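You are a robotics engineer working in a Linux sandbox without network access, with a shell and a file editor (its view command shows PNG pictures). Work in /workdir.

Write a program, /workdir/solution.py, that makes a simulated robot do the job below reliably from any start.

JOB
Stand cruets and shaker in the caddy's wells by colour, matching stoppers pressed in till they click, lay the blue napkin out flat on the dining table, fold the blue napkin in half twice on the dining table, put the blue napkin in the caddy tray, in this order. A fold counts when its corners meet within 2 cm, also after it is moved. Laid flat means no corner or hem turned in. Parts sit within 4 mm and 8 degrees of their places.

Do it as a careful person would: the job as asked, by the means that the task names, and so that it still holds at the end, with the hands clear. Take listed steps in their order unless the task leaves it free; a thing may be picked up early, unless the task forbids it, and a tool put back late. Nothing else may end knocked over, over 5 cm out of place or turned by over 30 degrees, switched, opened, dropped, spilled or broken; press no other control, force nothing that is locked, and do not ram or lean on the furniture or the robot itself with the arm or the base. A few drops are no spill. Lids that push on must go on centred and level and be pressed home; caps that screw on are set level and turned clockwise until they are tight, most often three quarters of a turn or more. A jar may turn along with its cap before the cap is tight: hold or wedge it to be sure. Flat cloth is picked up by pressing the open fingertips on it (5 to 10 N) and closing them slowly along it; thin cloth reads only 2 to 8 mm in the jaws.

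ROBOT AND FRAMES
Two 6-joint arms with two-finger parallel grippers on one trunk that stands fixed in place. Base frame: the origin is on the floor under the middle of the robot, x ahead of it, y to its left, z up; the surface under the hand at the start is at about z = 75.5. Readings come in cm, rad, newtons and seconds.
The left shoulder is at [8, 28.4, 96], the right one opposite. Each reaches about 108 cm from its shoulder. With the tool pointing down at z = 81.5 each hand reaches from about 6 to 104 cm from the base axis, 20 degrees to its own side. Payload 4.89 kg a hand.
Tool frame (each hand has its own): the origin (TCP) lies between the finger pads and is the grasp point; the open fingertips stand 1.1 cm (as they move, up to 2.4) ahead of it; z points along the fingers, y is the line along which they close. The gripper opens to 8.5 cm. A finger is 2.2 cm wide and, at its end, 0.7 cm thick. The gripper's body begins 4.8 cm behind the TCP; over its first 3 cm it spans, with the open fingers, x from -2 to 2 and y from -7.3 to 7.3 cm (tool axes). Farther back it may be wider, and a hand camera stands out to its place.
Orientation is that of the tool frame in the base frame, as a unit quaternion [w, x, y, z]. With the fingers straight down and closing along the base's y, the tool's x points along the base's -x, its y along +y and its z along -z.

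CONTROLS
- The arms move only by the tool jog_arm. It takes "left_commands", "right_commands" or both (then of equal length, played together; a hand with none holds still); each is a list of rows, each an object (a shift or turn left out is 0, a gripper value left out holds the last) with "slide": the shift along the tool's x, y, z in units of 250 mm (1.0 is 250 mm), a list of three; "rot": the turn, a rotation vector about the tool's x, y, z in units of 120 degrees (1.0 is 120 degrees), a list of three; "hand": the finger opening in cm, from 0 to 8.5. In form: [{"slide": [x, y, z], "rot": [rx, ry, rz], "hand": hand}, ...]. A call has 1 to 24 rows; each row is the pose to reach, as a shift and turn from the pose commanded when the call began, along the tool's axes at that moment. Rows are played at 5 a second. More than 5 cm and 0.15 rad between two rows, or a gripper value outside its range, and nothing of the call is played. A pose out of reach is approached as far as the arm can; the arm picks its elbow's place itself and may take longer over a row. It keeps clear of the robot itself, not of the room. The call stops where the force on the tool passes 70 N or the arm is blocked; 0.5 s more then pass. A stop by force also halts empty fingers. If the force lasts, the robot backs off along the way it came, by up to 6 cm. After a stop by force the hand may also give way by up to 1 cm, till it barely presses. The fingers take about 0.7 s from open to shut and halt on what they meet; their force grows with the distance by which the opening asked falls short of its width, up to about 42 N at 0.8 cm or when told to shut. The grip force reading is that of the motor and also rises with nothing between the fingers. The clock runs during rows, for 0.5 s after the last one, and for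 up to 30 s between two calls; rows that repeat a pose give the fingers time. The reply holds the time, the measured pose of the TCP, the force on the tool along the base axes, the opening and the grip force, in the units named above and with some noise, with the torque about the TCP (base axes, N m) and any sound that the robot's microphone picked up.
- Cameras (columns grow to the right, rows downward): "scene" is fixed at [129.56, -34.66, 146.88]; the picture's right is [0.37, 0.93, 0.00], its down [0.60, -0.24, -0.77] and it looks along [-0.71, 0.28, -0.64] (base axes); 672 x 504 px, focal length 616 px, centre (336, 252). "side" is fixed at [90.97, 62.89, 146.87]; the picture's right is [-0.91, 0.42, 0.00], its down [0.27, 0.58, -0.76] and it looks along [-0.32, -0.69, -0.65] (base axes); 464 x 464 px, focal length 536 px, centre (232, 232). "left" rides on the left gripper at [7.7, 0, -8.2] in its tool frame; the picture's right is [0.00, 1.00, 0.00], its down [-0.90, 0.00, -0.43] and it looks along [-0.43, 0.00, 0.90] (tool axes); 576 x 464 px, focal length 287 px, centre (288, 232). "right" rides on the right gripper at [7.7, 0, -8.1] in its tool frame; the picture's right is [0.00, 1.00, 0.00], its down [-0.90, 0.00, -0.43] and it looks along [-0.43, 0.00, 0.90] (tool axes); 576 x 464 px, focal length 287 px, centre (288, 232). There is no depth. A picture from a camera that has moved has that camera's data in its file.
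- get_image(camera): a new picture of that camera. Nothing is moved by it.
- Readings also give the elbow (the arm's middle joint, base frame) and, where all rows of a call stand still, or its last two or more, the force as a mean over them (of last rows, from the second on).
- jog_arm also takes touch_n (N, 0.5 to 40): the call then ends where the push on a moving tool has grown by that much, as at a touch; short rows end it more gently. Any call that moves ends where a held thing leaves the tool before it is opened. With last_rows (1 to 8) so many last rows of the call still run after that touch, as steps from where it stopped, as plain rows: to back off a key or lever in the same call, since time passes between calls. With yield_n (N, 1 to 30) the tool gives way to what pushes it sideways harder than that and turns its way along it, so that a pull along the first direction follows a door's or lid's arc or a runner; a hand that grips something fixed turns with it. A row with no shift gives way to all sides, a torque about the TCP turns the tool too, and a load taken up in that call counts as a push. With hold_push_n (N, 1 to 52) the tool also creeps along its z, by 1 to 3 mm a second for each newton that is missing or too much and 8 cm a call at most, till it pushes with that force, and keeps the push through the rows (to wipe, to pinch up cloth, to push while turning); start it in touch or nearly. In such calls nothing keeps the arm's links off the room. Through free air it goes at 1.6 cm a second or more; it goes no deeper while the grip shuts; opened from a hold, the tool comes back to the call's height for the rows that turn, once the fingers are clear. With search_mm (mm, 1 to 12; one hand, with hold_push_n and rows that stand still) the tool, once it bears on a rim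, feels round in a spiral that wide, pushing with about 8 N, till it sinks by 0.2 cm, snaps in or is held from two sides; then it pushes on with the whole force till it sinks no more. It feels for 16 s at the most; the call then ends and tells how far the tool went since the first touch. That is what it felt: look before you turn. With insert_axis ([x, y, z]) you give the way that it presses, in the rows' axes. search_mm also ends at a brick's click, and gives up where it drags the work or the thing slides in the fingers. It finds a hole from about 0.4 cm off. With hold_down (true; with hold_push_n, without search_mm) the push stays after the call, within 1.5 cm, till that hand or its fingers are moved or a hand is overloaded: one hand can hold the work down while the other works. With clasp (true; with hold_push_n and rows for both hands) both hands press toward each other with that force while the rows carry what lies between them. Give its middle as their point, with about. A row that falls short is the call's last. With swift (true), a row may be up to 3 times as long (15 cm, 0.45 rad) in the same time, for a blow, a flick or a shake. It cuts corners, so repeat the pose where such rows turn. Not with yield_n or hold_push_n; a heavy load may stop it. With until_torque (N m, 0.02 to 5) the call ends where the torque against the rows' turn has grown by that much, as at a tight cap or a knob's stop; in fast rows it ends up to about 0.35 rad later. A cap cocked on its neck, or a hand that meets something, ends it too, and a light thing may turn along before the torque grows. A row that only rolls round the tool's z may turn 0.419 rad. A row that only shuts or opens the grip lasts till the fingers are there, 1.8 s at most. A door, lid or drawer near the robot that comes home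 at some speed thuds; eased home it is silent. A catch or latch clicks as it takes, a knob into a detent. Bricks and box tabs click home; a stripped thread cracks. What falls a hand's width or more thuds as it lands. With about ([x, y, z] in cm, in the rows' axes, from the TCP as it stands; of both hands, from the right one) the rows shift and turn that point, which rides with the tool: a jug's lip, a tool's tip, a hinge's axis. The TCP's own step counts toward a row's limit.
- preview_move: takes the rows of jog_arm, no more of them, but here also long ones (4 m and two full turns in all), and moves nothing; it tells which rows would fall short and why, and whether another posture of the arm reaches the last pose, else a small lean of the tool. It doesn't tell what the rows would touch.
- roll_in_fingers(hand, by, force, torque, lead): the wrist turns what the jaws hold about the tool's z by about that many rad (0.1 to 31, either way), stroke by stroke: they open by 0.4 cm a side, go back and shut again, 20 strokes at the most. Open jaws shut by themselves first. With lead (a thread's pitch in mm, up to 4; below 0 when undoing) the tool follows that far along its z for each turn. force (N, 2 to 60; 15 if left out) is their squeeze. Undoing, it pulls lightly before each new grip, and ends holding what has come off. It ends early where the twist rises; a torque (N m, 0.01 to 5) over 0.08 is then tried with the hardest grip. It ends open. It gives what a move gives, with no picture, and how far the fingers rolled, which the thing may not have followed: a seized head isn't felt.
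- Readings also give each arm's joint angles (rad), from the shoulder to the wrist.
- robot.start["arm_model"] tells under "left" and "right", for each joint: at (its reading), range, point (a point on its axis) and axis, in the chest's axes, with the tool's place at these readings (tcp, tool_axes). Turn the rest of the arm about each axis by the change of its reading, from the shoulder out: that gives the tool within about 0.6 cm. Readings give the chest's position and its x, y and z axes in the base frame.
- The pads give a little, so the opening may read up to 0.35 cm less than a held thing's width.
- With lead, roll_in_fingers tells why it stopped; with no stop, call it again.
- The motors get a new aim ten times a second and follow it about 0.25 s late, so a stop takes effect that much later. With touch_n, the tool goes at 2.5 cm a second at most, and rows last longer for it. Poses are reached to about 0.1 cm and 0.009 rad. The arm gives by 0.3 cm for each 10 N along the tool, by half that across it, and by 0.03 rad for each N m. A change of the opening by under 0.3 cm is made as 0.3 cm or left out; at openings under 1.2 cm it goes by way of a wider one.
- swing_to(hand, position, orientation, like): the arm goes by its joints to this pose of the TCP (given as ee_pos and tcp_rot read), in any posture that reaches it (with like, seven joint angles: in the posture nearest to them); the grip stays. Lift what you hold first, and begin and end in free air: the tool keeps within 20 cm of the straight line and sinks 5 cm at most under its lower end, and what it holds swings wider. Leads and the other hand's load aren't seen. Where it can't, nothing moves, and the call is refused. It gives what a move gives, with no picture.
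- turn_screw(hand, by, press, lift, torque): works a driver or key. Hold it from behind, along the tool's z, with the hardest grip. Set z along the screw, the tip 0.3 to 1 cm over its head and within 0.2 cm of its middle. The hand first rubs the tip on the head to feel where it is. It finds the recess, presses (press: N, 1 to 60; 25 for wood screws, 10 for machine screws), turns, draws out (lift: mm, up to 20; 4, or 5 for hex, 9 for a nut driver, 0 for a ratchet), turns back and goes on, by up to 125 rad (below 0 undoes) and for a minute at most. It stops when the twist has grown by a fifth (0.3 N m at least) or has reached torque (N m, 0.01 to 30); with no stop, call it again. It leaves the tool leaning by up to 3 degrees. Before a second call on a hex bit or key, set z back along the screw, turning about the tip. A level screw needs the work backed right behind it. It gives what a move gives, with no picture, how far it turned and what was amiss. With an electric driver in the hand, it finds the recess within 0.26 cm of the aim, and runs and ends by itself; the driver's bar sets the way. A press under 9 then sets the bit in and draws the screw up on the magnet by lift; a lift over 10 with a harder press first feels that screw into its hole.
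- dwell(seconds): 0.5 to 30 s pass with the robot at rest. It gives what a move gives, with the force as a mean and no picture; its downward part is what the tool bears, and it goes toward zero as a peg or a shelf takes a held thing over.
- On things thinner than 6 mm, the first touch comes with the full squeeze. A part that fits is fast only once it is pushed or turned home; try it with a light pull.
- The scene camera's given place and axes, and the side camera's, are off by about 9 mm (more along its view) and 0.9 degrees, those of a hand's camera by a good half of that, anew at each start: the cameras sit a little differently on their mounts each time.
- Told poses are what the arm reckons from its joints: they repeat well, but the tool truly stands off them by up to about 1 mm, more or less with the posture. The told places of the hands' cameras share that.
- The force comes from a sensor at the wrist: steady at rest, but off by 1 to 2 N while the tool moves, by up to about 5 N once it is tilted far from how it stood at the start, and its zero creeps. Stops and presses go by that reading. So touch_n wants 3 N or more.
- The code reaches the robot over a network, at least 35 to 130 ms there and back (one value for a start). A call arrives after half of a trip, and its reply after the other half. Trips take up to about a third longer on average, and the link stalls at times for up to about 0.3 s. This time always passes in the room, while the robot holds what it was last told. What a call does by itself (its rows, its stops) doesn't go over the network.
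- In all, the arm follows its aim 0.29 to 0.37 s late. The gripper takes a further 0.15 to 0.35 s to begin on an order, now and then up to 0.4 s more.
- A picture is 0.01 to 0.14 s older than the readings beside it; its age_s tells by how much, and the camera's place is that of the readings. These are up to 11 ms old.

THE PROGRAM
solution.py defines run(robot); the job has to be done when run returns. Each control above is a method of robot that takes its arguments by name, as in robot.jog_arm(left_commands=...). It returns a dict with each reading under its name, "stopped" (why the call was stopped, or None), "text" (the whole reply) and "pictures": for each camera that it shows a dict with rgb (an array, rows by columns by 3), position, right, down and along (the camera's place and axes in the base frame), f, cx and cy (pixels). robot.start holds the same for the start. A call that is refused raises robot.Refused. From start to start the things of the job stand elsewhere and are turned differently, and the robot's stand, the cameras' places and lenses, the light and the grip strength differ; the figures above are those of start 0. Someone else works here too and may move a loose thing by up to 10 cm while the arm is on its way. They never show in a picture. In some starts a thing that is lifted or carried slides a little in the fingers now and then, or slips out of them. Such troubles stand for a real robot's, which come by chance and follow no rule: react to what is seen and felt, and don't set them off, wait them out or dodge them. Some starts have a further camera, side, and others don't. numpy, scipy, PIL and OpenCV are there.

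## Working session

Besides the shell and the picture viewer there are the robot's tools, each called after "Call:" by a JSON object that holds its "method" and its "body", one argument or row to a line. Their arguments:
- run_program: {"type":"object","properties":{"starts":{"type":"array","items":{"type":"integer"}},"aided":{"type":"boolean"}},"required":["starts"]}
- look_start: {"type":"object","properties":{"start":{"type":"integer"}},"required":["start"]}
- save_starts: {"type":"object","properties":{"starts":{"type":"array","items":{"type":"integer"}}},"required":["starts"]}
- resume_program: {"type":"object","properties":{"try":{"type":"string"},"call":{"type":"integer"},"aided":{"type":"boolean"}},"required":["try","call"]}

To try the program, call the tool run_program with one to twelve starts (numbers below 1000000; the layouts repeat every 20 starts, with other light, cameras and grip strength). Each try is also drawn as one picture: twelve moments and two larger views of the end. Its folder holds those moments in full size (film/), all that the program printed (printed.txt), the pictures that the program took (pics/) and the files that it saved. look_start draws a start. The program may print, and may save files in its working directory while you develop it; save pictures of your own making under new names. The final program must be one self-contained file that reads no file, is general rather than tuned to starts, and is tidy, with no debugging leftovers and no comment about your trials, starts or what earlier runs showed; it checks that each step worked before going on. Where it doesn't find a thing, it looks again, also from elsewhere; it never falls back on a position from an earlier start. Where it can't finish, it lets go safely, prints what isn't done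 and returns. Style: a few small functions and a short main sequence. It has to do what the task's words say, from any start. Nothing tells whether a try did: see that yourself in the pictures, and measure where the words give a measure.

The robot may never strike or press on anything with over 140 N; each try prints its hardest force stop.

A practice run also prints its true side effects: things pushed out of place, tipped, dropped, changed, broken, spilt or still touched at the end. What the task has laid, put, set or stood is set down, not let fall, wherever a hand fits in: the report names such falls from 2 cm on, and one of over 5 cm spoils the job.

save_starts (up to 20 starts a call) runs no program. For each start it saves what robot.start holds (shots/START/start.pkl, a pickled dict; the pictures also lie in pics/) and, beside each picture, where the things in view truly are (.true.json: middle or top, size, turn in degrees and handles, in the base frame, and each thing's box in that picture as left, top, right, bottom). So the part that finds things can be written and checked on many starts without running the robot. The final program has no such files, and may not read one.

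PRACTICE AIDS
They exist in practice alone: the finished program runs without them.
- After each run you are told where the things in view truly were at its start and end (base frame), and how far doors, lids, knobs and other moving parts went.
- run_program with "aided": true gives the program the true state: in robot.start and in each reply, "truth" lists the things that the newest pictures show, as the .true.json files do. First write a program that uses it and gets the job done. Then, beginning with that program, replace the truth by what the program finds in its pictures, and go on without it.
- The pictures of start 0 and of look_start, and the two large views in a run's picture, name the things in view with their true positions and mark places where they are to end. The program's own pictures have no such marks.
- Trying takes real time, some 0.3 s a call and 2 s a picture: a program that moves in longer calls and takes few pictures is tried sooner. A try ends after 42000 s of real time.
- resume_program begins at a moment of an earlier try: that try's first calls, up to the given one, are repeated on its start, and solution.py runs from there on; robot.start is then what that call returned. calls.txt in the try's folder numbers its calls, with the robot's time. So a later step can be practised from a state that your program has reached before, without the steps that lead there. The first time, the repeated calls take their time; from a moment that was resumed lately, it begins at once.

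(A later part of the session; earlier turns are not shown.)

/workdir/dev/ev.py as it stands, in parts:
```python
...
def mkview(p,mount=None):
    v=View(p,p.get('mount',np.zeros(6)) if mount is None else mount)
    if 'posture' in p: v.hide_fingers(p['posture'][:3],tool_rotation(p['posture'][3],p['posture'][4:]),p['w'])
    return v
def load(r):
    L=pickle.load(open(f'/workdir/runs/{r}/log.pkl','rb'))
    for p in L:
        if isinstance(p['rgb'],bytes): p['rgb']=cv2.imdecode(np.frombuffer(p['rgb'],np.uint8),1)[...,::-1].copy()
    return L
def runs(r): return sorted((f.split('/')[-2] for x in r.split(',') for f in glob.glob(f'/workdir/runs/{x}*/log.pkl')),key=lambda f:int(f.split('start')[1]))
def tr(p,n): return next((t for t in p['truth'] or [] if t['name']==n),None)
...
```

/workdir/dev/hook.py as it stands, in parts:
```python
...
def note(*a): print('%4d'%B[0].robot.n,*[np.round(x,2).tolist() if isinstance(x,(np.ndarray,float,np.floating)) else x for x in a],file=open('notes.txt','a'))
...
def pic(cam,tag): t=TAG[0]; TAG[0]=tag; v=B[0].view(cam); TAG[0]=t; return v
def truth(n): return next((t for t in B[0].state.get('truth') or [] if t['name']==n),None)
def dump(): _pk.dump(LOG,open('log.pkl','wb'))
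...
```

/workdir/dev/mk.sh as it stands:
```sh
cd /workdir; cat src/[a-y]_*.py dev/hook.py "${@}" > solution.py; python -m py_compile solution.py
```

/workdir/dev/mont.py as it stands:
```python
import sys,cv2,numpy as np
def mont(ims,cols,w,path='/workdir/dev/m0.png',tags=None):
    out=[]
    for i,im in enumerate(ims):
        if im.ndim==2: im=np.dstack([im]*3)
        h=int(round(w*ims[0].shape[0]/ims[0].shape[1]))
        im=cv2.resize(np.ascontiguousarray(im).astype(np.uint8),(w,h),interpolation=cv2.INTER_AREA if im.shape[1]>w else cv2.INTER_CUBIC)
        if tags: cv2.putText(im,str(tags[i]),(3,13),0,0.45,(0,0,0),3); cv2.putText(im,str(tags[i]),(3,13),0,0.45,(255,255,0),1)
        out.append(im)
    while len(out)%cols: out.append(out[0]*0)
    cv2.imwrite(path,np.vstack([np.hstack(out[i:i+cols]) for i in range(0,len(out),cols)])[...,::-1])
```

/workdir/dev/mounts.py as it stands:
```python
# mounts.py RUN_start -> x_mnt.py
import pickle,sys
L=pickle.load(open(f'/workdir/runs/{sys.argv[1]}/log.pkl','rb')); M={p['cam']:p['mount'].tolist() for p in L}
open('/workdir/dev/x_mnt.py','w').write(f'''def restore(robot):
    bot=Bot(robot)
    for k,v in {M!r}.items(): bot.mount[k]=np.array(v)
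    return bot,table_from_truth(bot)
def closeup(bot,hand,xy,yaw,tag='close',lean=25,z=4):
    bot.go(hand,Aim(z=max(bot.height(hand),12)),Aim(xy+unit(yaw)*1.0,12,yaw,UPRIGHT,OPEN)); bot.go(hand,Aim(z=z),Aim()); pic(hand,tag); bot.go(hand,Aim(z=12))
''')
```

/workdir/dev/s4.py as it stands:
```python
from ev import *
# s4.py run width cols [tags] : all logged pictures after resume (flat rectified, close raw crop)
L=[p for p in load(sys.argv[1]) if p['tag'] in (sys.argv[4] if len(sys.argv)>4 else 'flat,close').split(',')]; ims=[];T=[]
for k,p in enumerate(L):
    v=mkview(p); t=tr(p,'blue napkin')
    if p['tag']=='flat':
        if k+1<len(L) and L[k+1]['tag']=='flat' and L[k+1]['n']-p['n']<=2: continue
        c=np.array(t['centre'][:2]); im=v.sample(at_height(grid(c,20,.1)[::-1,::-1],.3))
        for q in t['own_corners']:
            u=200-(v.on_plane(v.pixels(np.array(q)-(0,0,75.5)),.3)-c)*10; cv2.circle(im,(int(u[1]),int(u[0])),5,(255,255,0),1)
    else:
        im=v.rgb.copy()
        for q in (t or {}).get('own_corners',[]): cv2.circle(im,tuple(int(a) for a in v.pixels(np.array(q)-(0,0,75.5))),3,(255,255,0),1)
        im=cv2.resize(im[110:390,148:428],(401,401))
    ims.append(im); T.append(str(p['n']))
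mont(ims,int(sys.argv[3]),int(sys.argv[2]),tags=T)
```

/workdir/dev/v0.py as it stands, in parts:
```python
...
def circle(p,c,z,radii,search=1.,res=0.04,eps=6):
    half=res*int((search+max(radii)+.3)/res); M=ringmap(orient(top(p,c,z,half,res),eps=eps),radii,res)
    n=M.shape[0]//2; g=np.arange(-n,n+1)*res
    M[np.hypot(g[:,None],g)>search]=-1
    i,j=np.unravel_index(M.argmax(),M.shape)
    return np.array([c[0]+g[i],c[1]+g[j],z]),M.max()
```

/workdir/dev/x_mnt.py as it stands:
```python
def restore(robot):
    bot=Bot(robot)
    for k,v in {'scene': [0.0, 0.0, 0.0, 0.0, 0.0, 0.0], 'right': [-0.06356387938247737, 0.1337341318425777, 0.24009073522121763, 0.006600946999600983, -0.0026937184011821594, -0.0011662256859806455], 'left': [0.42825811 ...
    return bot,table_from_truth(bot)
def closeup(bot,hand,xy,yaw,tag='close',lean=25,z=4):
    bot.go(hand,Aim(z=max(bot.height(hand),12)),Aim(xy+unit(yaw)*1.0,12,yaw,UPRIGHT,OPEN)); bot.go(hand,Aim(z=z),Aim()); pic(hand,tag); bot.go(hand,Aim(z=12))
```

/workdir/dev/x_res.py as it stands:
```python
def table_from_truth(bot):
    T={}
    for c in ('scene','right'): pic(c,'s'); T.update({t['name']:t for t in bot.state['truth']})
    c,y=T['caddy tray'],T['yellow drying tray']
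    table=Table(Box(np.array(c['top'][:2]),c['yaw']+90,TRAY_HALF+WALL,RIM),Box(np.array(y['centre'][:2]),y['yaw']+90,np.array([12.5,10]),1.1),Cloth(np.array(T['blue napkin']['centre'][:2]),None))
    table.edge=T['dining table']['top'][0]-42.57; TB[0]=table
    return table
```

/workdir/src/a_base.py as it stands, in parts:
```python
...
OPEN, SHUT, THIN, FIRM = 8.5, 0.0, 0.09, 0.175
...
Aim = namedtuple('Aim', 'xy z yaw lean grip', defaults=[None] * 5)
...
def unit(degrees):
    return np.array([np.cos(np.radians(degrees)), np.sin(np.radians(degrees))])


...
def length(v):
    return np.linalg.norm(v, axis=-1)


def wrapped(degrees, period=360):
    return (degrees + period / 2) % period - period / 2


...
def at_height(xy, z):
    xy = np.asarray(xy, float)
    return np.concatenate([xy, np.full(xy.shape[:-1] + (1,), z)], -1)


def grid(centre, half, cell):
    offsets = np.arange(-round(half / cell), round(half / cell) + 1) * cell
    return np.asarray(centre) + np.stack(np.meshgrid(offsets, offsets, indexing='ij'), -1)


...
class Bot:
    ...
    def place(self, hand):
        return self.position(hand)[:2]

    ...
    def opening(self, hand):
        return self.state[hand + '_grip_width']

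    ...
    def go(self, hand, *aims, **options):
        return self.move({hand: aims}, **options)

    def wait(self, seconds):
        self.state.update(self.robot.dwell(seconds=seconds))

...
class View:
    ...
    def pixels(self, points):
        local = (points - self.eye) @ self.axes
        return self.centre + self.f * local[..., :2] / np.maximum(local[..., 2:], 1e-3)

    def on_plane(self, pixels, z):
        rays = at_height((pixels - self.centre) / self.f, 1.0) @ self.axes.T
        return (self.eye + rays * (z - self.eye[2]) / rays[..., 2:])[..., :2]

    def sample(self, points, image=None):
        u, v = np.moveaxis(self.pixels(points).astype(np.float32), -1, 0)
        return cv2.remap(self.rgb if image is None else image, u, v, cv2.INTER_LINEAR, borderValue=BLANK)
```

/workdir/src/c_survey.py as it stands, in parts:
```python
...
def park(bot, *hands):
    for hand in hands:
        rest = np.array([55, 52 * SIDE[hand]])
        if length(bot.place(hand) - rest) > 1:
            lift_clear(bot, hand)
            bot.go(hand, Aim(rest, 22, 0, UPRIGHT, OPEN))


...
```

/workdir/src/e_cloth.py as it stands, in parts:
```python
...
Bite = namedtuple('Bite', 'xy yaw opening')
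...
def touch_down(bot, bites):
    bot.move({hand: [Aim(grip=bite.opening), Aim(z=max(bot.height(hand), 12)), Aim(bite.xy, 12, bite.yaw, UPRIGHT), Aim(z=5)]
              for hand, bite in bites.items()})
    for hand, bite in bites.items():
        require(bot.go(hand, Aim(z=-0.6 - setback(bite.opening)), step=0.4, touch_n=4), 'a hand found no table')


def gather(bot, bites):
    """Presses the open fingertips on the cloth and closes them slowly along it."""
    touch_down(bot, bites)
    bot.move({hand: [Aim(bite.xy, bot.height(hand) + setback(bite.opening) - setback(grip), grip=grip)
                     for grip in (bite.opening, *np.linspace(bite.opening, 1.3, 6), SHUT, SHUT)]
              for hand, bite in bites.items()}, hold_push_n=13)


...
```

Call:
{"method": "resume_program", "body": {
  "try": "049_start36",
  "call": 333,
  "aided": true
}}

```text
start 36: the program ran to its end; ended at 879 s after 57 calls; force stops 0; side effects: none; picture: runs/053_start36/film.png
truly, at the start (base frame, cm): table caddy middle [64.7, -42.5, 77.0], turned -85.0 degrees; soy cruet middle [65.3, 16.7, 80.0], turned -80.0 degrees; vinegar cruet middle [71.0, 26.9, 80.0], turned -80.0 degrees; chili cruet middle [72.7, 18.1, 80.0], turned -80.0 degrees; sesame shaker middle [63.7, 25.6, 79.2], turned -80.0 degrees; black stopper middle [56.1, 25.2, 77.0], turned -80.0 degrees; white stopper middle [58.1, 14.4, 77.0], turned -80.0 degrees; red stopper middle [57.1, 19.8, 77.0], turned -80.0 degrees; blue napkin middle [66.5, -7.9, 77.4], its own corners [[57.6, -14.1, 75.7], [60.0, -5.1, 75.6], [64.3, 6.3, 77.3], [77.2, -13.7, 75.6]], 33% lying open; dining table top [85.0, -10.0, 75.5], turned 90.0 degrees; caddy tray top [61.7, -42.8, 76.1],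 turned -85.0 degrees; yellow drying tray middle [64.0, 21.1, 76.0], turned -80.0 degrees
truly, at the end (base frame, cm): table caddy middle [64.8, -42.5, 77.0], turned -85.0 degrees; soy cruet middle [74.2, -33.7, 80.1], turned -74.0 degrees; vinegar cruet middle [74.7, -38.9, 80.1], turned -80.0 degrees; chili cruet middle [75.1, -44.2, 80.1], turned -74.0 degrees; sesame shaker middle [75.6, -49.3, 79.3], turned -78.0 degrees; black stopper middle [74.2, -33.7, 84.3], turned -75.0 degrees; white stopper middle [74.7, -38.9, 84.3], turned -75.0 degrees; red stopper middle [75.1, -44.2, 84.3], turned 14.0 degrees; blue napkin middle [66.4, -11.8, 75.6], its own corners [[53.3, -28.1, 75.6], [49.9, 1.2, 75.8], [79.2, 4.7, 76.1], [82.8, -24.6, 75.6]], 100% lying open; dining table top [85.0, -10.0, 75.5], turned 90.0 degrees; caddy tray top [61.7, -42.8, 76.1], turned -85.0 degrees; yellow drying tray middle [64.0, 21.1, 76.0], turned -80.0 degrees
```

```bash
cd /workdir/dev; cat ../runs/053_start36/notes.txt | cut -c1-200; python s4.py 053_start36 330 4
```

```text
   6 nap t 761 area 0.98 flaw 1.34 [30.09, 29.83] [66.9, -11.34]
   6    true open 0.98 diag 41.7 41.41
   6 [80.03, -5.22] [0.99, 0.11]
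  19 F [-0.1, -0.1, -0.1] [1.6, 0.0, 4.6]
  24 nap t 800 area 0.91 flaw 2.76 [29.0, 30.04] [66.26, -11.3]
  24    true open 0.91 diag 39.05 39.92
  28 F [0.0, -5.8, 7.5] [-0.3, 4.9, 8.5]
  36 nap t 829 area 0.96 flaw 1.47 [29.34, 30.0] [66.73, -11.65]
  36    true open 0.95 diag 40.54 40.89
  57 nap t 879 area 1.0 flaw 0.58 [29.9, 30.04] [66.32, -11.78]
  57    true open 1.0 diag 41.8 41.81
```

View /workdir/dev/m0.png

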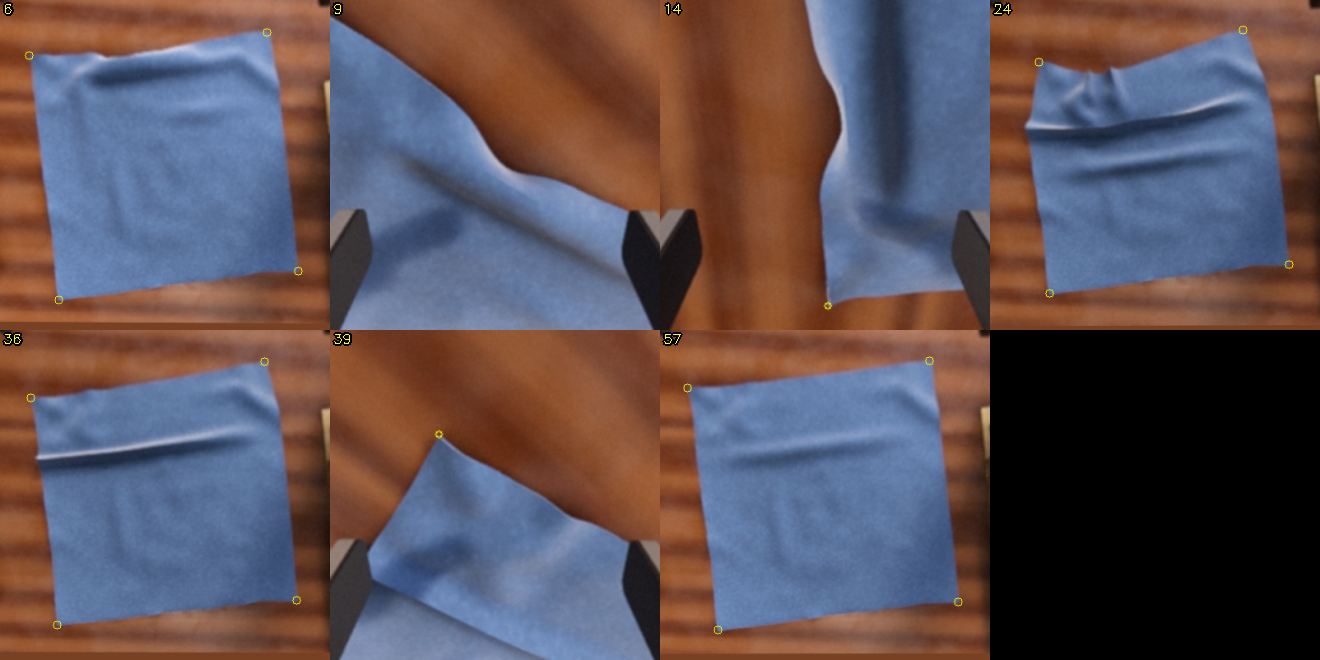

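```bash
cd /workdir/dev; cat > t13.py <<'E'
from ev import *
ims=[];T=[]
for r in runs(sys.argv[1]):
    L=load(r); out=[]; first=None
    for k,p in enumerate(L):
        t=tr(p,'blue napkin')
        if p['tag']=='quarter' and t and (k+1==len(L) or L[k+1]['tag']!='quarter'):
            K=np.array(t['own_corners'])-(0,0,75.5); 
            if K[:,0].max()-K[:,0].min()>5: continue
            out.append('%.1f/%.1f '%(length(K[:,None]-K).max(),length(K[:,None,:2]-K[:,:2]).max())+' '.join('(%.1f %.1f %.1f)'%(*(q[:2]-K[0,:2]),q[2]) for q in K)); 
            if first is None: first=p; out[-1]+=' x%.1f'%wrapped(K[0,0]-42.43,5)
            if len(out)==2: break
    print(r[4:],' || '.join(out))
    if first and r.split('start')[1] in sys.argv[2].split(','):
        v=mkview(first); K=np.array(tr(first,'blue napkin')['own_corners'])-(0,0,75.5); c=K[:,:2].mean(0)+(6,6); im=v.sample(at_height(grid(c,11,.055)[::-1,::-1],.3))
        for j,q in enumerate(K):
            u=200-(v.on_plane(v.pixels(q),.3)-c)/.055; cv2.circle(im,(int(u[1]),int(u[0])),4,[(255,255,0),(255,0,0),(0,255,0),(255,255,255)][j],1)
        ims.append(im); T.append(r)
if ims: mont(ims,4,330,tags=T)
E
python t13.py 049 22,23,20,30; python t13.py 043 x
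```

```text
start20 1.7/0.5 (0.0 0.0 -0.1) (0.1 0.3 0.0) (0.3 0.4 1.4) (0.2 0.2 -0.3) x-0.7
start22 2.1/1.0 (0.0 0.0 -0.2) (-0.2 0.6 -0.1) (0.6 0.8 1.7) (0.0 0.5 -0.2) x-0.6
start23 2.1/0.9 (0.0 0.0 0.0) (0.1 0.3 0.1) (0.7 0.1 1.8) (0.0 0.6 -0.1) x-0.5 || 1.9/1.0 (0.0 0.0 0.7) (0.3 -0.3 0.9) (0.2 -1.0 2.3) (0.4 0.0 0.7)
start24 1.4/0.6 (0.0 0.0 0.0) (0.2 0.5 0.1) (0.3 0.5 1.2) (0.1 0.1 -0.1) x-0.5 || 1.4/1.0 (0.0 0.0 0.7) (0.3 -0.7 0.8) (0.6 -0.7 1.7) (-0.2 -0.1 0.7)
start29 1.1/1.1 (0.0 0.0 -0.1) (-0.2 1.1 0.0) (-0.2 0.8 0.4) (0.0 0.6 -0.2) x-0.6 || 1.3/1.3 (0.0 0.0 0.8) (1.2 -0.4 0.9) (1.2 0.0 1.3) (0.3 -0.1 0.7)
start30 0.9/0.6 (0.0 0.0 -0.1) (0.3 0.5 0.5) (0.0 0.3 0.7) (0.0 0.3 -0.2) x-0.7 || 1.0/0.7 (0.0 0.0 0.8) (0.5 -0.4 0.9) (0.6 -0.3 1.6) (0.1 -0.1 0.7)
start33 1.1/0.6 (0.0 0.0 -0.1) (0.5 0.3 0.3) (0.5 0.1 0.6) (0.0 0.5 -0.3) x-0.7
start34 1.3/0.6 (0.0 0.0 0.0) (0.5 0.3 0.4) (0.0 0.5 1.2) (0.2 0.4 -0.1) x-0.6 || 1.6/1.0 (0.0 0.0 0.9) (0.3 -0.7 1.1) (0.8 -0.6 2.1) (0.1 -0.1 0.7)
start35 0.9/0.8 (0.0 0.0 0.0) (0.7 0.4 0.2) (0.4 0.3 0.8) (0.1 0.2 0.0) x-0.6
start36 
start37 
start39 1.3/0.5 (0.0 0.0 -0.1) (0.1 0.5 0.4) (0.2 0.4 1.1) (0.1 0.3 -0.1) x-0.7 || 1.3/0.9 (0.0 0.0 0.8) (0.5 -0.4 0.9) (0.7 -0.5 1.7) (0.0 -0.2 0.7)
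start2 0.6/0.5 (0.0 0.0 0.1) (0.0 0.5 0.3) (-0.3 0.4 0.5) (0.1 0.5 0.0) x-0.3 || 0.9/0.5 (0.0 0.0 0.7) (0.4 -0.3 0.9) (0.5 0.0 1.4) (0.2 -0.1 0.7)
start5 1.3/1.3 (0.0 0.0 0.1) (-0.5 1.2 0.2) (-0.1 0.7 0.9) (0.0 0.2 0.0) x-0.4 || 1.5/1.3 (0.0 0.0 0.8) (1.3 -0.1 0.9) (1.2 -0.3 1.7) (0.2 0.0 0.7)
start7 1.4/0.6 (0.0 0.0 -0.1) (-0.1 0.4 0.1) (0.4 0.1 1.1) (0.1 0.3 -0.3) x-0.7 || 1.4/0.8 (0.0 0.0 0.8) (0.5 -0.2 0.9) (0.5 -0.6 1.9) (0.1 -0.1 0.7)
start9 
start10 1.0/0.9 (0.0 0.0 -0.2) (-0.2 0.9 0.0) (0.2 0.5 0.6) (0.0 0.4 -0.4) x-0.7 || 0.9/0.9 (0.0 0.0 0.8) (0.9 0.0 0.8) (0.8 -0.3 0.9) (0.1 -0.1 0.7)
start11 1.5/0.5 (0.0 0.0 0.0) (-0.1 0.4 0.1) (0.2 0.0 1.3) (0.0 0.5 -0.1) x-0.5 || 1.5/0.5 (0.0 0.0 0.7) (0.5 -0.1 0.9) (0.3 -0.4 2.1) (0.2 0.0 0.7)
start13 
start15 
start16 
start17 1.0/0.6 (0.0 0.0 0.4) (-0.1 0.1 0.5) (0.0 -0.1 0.5) (0.0 0.5 -0.3) x-0.5 || 0.9/0.5 (0.0 0.0 1.1) (0.2 -0.2 1.2) (0.4 -0.3 1.5) (0.4 0.1 0.7)
start18 1.2/0.6 (0.0 0.0 -0.3) (0.2 0.6 0.4) (0.4 0.4 0.8) (0.0 0.5 -0.3) x-0.6 || 1.1/0.9 (0.0 0.0 0.7) (0.6 -0.5 0.9) (0.7 -0.6 1.3) (0.3 -0.1 0.7)
start19 1.3/0.7 (0.0 0.0 0.0) (0.5 0.5 0.2) (0.2 0.4 1.0) (0.1 0.0 -0.2) x-0.7 || 1.5/1.0 (0.0 0.0 0.7) (0.5 -0.6 0.8) (0.6 -0.8 1.8) (-0.2 -0.2 0.7)
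```

View /workdir/dev/m0.png

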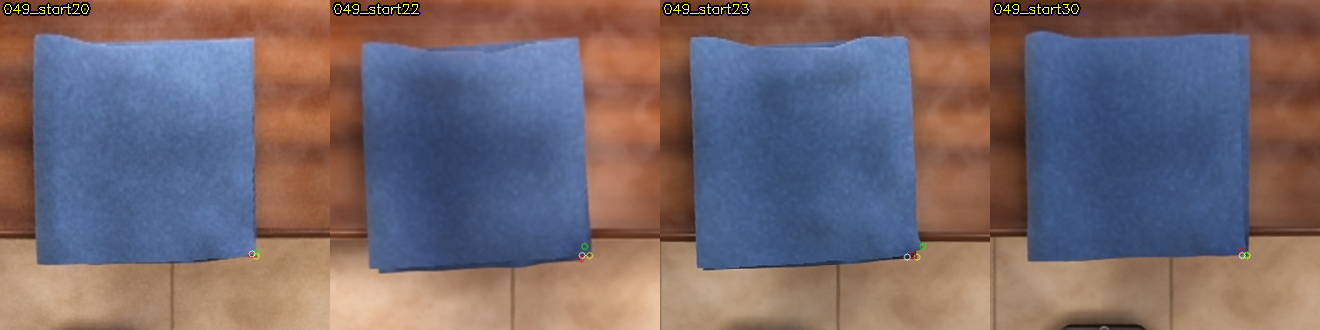

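```bash
cd /workdir/dev; cat > t14.py <<'E'
from ev import *
for r in runs(sys.argv[1]):
    L=load(r); out=[]
    for k,p in enumerate(L):
        t=tr(p,'blue napkin')
        if t and p['tag'] in('flat','strip','quarter') and (k+1==len(L) or L[k+1]['n']-p['n']>2) and (t['lies_open']>.8 or p['tag']!='flat'):
            out.append(p['tag'][0]+'/'.join('%d'%round(10*(q[2]-75.6)) for q in t['own_corners']))
    print(r[4:],' '.join(out[:int(sys.argv[2])]))
E
python t14.py 049 14; python mounts.py 049_start37; cat > x_w.py <<'E'
def run(robot):
    bot,table=restore(robot)
    def Z(tag): pic('scene','s'); K=np.array(truth('blue napkin')['own_corners']); note(tag,K[2]); return K[2,:2]
    try:
        t=Z('start'); way=unit(45)
        for inset,push,n in ((0.3,4,3),(0.3,15,8),(0.3,40,15),(1.3,40,15),(2.3,40,15)):
            touch_down(bot,{'left':Bite(t-inset*way,-45,SHUT)})
            bot.go('left',*[Aim()]*n,hold_push_n=push); bot.go('left',Aim(z=6),step=2); bot.wait(2); t=Z((inset,push))
    except Trouble: pass
    finally: dump()
E
sh mk.sh dev/x_res.py dev/x_mnt.py dev/x_w.py
```

```text
start20 f0/2/12/0 f0/2/12/0 f0/2/12/0 s-3/-1/-11/-5 q-2/-1/13/-4 f12/0/5/0 f6/0/15/0 f7/0/8/0 f6/0/8/0
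start22 f0/2/18/0 f0/1/11/0 s-4/1/-9/-4 q-3/-2/16/-3
start23 f0/3/14/0 f0/2/14/0 s-2/1/-9/-3 q-1/0/17/-2 q6/8/22/6
start24 f0/2/6/0 f0/2/8/0 s-1/2/-1/-2 q-1/0/11/-2 q6/7/16/6
start29 f0/2/3/0 f0/1/4/0 s-4/2/-4/-5 q-2/-1/3/-3 q7/8/12/6
start30 f0/2/5/0 f0/1/6/0 s-3/2/-2/-4 q-2/4/6/-3 q7/8/15/6
start33 f0/2/3/0 f0/2/2/0 s-3/0/-5/-4 q-2/2/5/-4
start34 f0/2/12/0 f0/2/13/8 f0/2/10/6 s-1/2/-6/-3 q-1/3/11/-2 q8/10/20/6
start35 f0/3/6/0 f0/2/7/0 s-2/2/-1/-3 q-1/1/7/-1
start36 f0/3/5/0 f0/2/6/0 f0/2/6/0
start37 f0/3/7/0 f0/1/7/0 f0/2/6/0 f0/2/5/0 f4/0/6/0 f3/0/6/0 f3/0/6/0 f6/0/6/0 f3/0/6/0 f3/0/5/0 f6/0/5/0 f2/0/5/0 f3/1/5/0 f5/0/6/0
start39 f0/2/11/0 f0/1/13/0 s-3/2/-7/-4 q-2/3/10/-2 q7/8/16/6
```

Call:
{"method": "resume_program", "body": {
  "try": "049_start37",
  "call": 346,
  "aided": true
}}

```text
start 37: the program ran to its end; ended at 837 s after 19 calls; force stops 0; side effects: none; picture: runs/054_start37/film.png
truly, at the start (base frame, cm): table caddy middle [66.7, -36.8, 77.0], turned -91.0 degrees; soy cruet middle [65.8, 22.6, 80.0], turned -92.0 degrees; vinegar cruet middle [73.6, 31.4, 80.0], turned -92.0 degrees; chili cruet middle [73.3, 22.4, 80.0], turned -92.0 degrees; sesame shaker middle [66.1, 31.6, 79.2], turned -92.0 degrees; black stopper middle [58.6, 32.9, 77.0], turned -92.0 degrees; white stopper middle [58.3, 21.9, 77.0], turned -92.0 degrees; red stopper middle [58.4, 27.4, 77.0], turned -92.0 degrees; blue napkin middle [66.5, -2.8, 77.4], its own corners [[57.6, -9.1, 75.7], [60.0, -0.1, 75.6], [64.3, 11.4, 77.3], [77.2, -8.6, 75.6]], 33% lying open; dining table top [85.0, -5.0, 75.5], turned 90.0 degrees; caddy tray top [63.6, -36.8, 76.1], turned -91.0 degrees; yellow drying tray middle [65.4, 27.1, 76.0], turned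 -92.0 degrees
truly, at the end (base frame, cm): table caddy middle [66.7, -36.8, 77.0], turned -91.0 degrees; soy cruet middle [77.0, -29.1, 80.1], turned -92.0 degrees; vinegar cruet middle [77.0, -34.4, 80.1], turned -92.0 degrees; chili cruet middle [76.9, -39.6, 80.1], turned -93.0 degrees; sesame shaker middle [76.7, -44.8, 79.3], turned -94.0 degrees; black stopper middle [77.0, -29.1, 84.3], turned -93.0 degrees; white stopper middle [77.0, -34.4, 84.3], turned -93.0 degrees; red stopper middle [76.9, -39.6, 84.3], turned -93.0 degrees; blue napkin middle [68.9, -5.7, 75.6], its own corners [[55.5, -20.2, 75.6], [53.5, 8.6, 75.7], [81.8, 8.8, 76.2], [81.8, -18.6, 75.6]], 91% lying open; dining table top [85.0, -5.0, 75.5], turned 90.0 degrees; caddy tray top [63.6, -36.8, 76.1], turned -91.0 degrees; yellow drying tray middle [65.4, 27.1, 76.0], turned -92.0 degrees; sparkling water jug middle [117.9, 32.0, 82.0], turned 0.0 degrees
```

```bash
cd /workdir/dev; cat ../runs/054_start37/notes.txt | cut -c1-200
```

```text
   3 start [81.7, 8.9, 76.3]
   9 (0.3, 4) [81.7, 8.9, 76.2]
  15 (0.3, 15) [81.7, 8.9, 76.2]
  19 TROUBLE an arm did not get to where it was sent
```

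```bash
cd /workdir/dev; grep -h " post " ../runs/049_start{20,22,23,34,39}/notes.txt | grep MAX | cut -c1-120; cat > x_w.py <<'E'
def run(robot):
    bot,table=restore(robot)
    def Z(tag,k=2): pic('scene','s'); K=np.array(truth('blue napkin')['own_corners']); note(tag,K[:,2]-75.6); return K[k,:2]
    try:
        t=Z('start'); way=unit(45)
        for yaw in (-45,135): closeup(bot,'left',t-2*way,yaw-90 if yaw>0 else yaw-90+0)
        for inset,push,n in ((0.6,22,4),(2.2,22,4)):
            touch_down(bot,{'left':Bite(t-inset*way,-45,SHUT)})
            for _ in range(n): bot.go('left',*[Aim()]*24,hold_push_n=push)
            bot.go('left',Aim(z=6),step=2); bot.wait(2); t=Z((inset,push))
        park(bot,'left')
        for hold in (0,10,30):
            t=Z('pre',0); inward=48
            gather(bot,{'right':Bite(t+3.25*unit(inward),inward,4)}); w=bot.opening('right')
            if hold: bot.wait(hold)
            touch=bot.place('right'); grips=(SHUT,*np.arange(1.3,4.4,.7),4.4,4.4)
            bot.go('right',*[Aim(grip=g) for g in grips],hold_push_n=4); bot.go('right',Aim(z=12),step=2); bot.wait(1); Z(('bite',hold,w))
        closeup(bot,'right',t+2*unit(45),45)
    except Trouble: pass
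    finally: dump()
E
sh mk.sh dev/x_res.py dev/x_mnt.py dev/x_w.py
```

```text
 403    post MAX 1.3 [[-0.1, -0.3], [0.2, 0.1], [0.2, 0.1], [-0.2, 0.0]] x -0.5 top 77.6
 413    post MAX 1.5 [[-0.2, -0.5], [-0.1, 0.1], [0.6, 0.2], [-0.2, 0.1]] x -0.53 top 77.7
 387    post MAX 1.7 [[-0.4, -0.3], [0.1, -0.1], [0.6, -0.1], [-0.4, 0.4]] x -0.31 top 77.6
 386    post MAX 1.5 [[-0.3, -0.3], [0.2, 0.0], [0.1, 0.2], [-0.1, 0.0]] x -0.61 top 77.9
 361    post MAX 1.0 [[-0.1, -0.4], [0.1, 0.2], [0.2, 0.1], [-0.1, 0.0]] x -0.5 top 77.4
```

Call:
{"method": "resume_program", "body": {
  "try": "049_start37",
  "call": 346,
  "aided": true
}}

```text
start 37: the program ran to its end; ended at 987 s after 62 calls; force stops 0; side effects: none; picture: runs/055_start37/film.png
truly, at the start (base frame, cm): table caddy middle [66.7, -36.8, 77.0], turned -91.0 degrees; soy cruet middle [65.8, 22.6, 80.0], turned -92.0 degrees; vinegar cruet middle [73.6, 31.4, 80.0], turned -92.0 degrees; chili cruet middle [73.3, 22.4, 80.0], turned -92.0 degrees; sesame shaker middle [66.1, 31.6, 79.2], turned -92.0 degrees; black stopper middle [58.6, 32.9, 77.0], turned -92.0 degrees; white stopper middle [58.3, 21.9, 77.0], turned -92.0 degrees; red stopper middle [58.4, 27.4, 77.0], turned -92.0 degrees; blue napkin middle [66.5, -2.8, 77.4], its own corners [[57.6, -9.1, 75.7], [60.0, -0.1, 75.6], [64.3, 11.4, 77.3], [77.2, -8.6, 75.6]], 33% lying open; dining table top [85.0, -5.0, 75.5], turned 90.0 degrees; caddy tray top [63.6, -36.8, 76.1], turned -91.0 degrees; yellow drying tray middle [65.4, 27.1, 76.0], turned -92.0 degrees
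truly, at the end (base frame, cm): table caddy middle [66.7, -36.8, 77.0], turned -91.0 degrees; soy cruet middle [77.0, -29.1, 80.1], turned -92.0 degrees; vinegar cruet middle [77.0, -34.4, 80.1], turned -92.0 degrees; chili cruet middle [76.9, -39.6, 80.1], turned -93.0 degrees; sesame shaker middle [76.7, -44.8, 79.3], turned -94.0 degrees; black stopper middle [77.0, -29.1, 84.3], turned -93.0 degrees; white stopper middle [77.0, -34.4, 84.3], turned -93.0 degrees; red stopper middle [76.9, -39.6, 84.3], turned -93.0 degrees; blue napkin middle [68.5, -6.0, 75.7], its own corners [[54.8, -20.1, 76.2], [52.9, 7.8, 75.7], [81.9, 8.5, 76.2], [80.7, -19.6, 75.6]], 91% lying open; dining table top [85.0, -5.0, 75.5], turned 90.0 degrees; caddy tray top [63.6, -36.8, 76.1], turned -91.0 degrees; yellow drying tray middle [65.4, 27.1, 76.0], turned -92.0 degrees
```

```bash
cd /workdir/dev; cat ../runs/055_start37/notes.txt | cut -c1-200; python s4.py 055_start37 330 3
```

```text
   3 start [0.0, 0.1, 0.7, 0.0]
  21 (0.6, 22) [0.0, 0.1, 0.6, 0.0]
  30 (2.2, 22) [0.0, 0.1, 0.6, 0.0]
  33 pre [0.0, 0.1, 0.6, 0.0]
  36    gather [('r', [58.0, -18.0], 0.21)]
  40 ('bite', 0, 0.21) [0.7, 0.1, 0.6, 0.0]
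  41 pre [0.7, 0.1, 0.6, 0.0]
  44    gather [('r', [57.0, -18.0], 0.21)]
  49 ('bite', 10, 0.21) [0.7, 0.1, 0.6, 0.0]
  50 pre [0.7, 0.1, 0.6, 0.0]
  53    gather [('r', [57.0, -18.0], 0.21)]
  58 ('bite', 30, 0.21) [0.6, 0.1, 0.6, 0.0]
```

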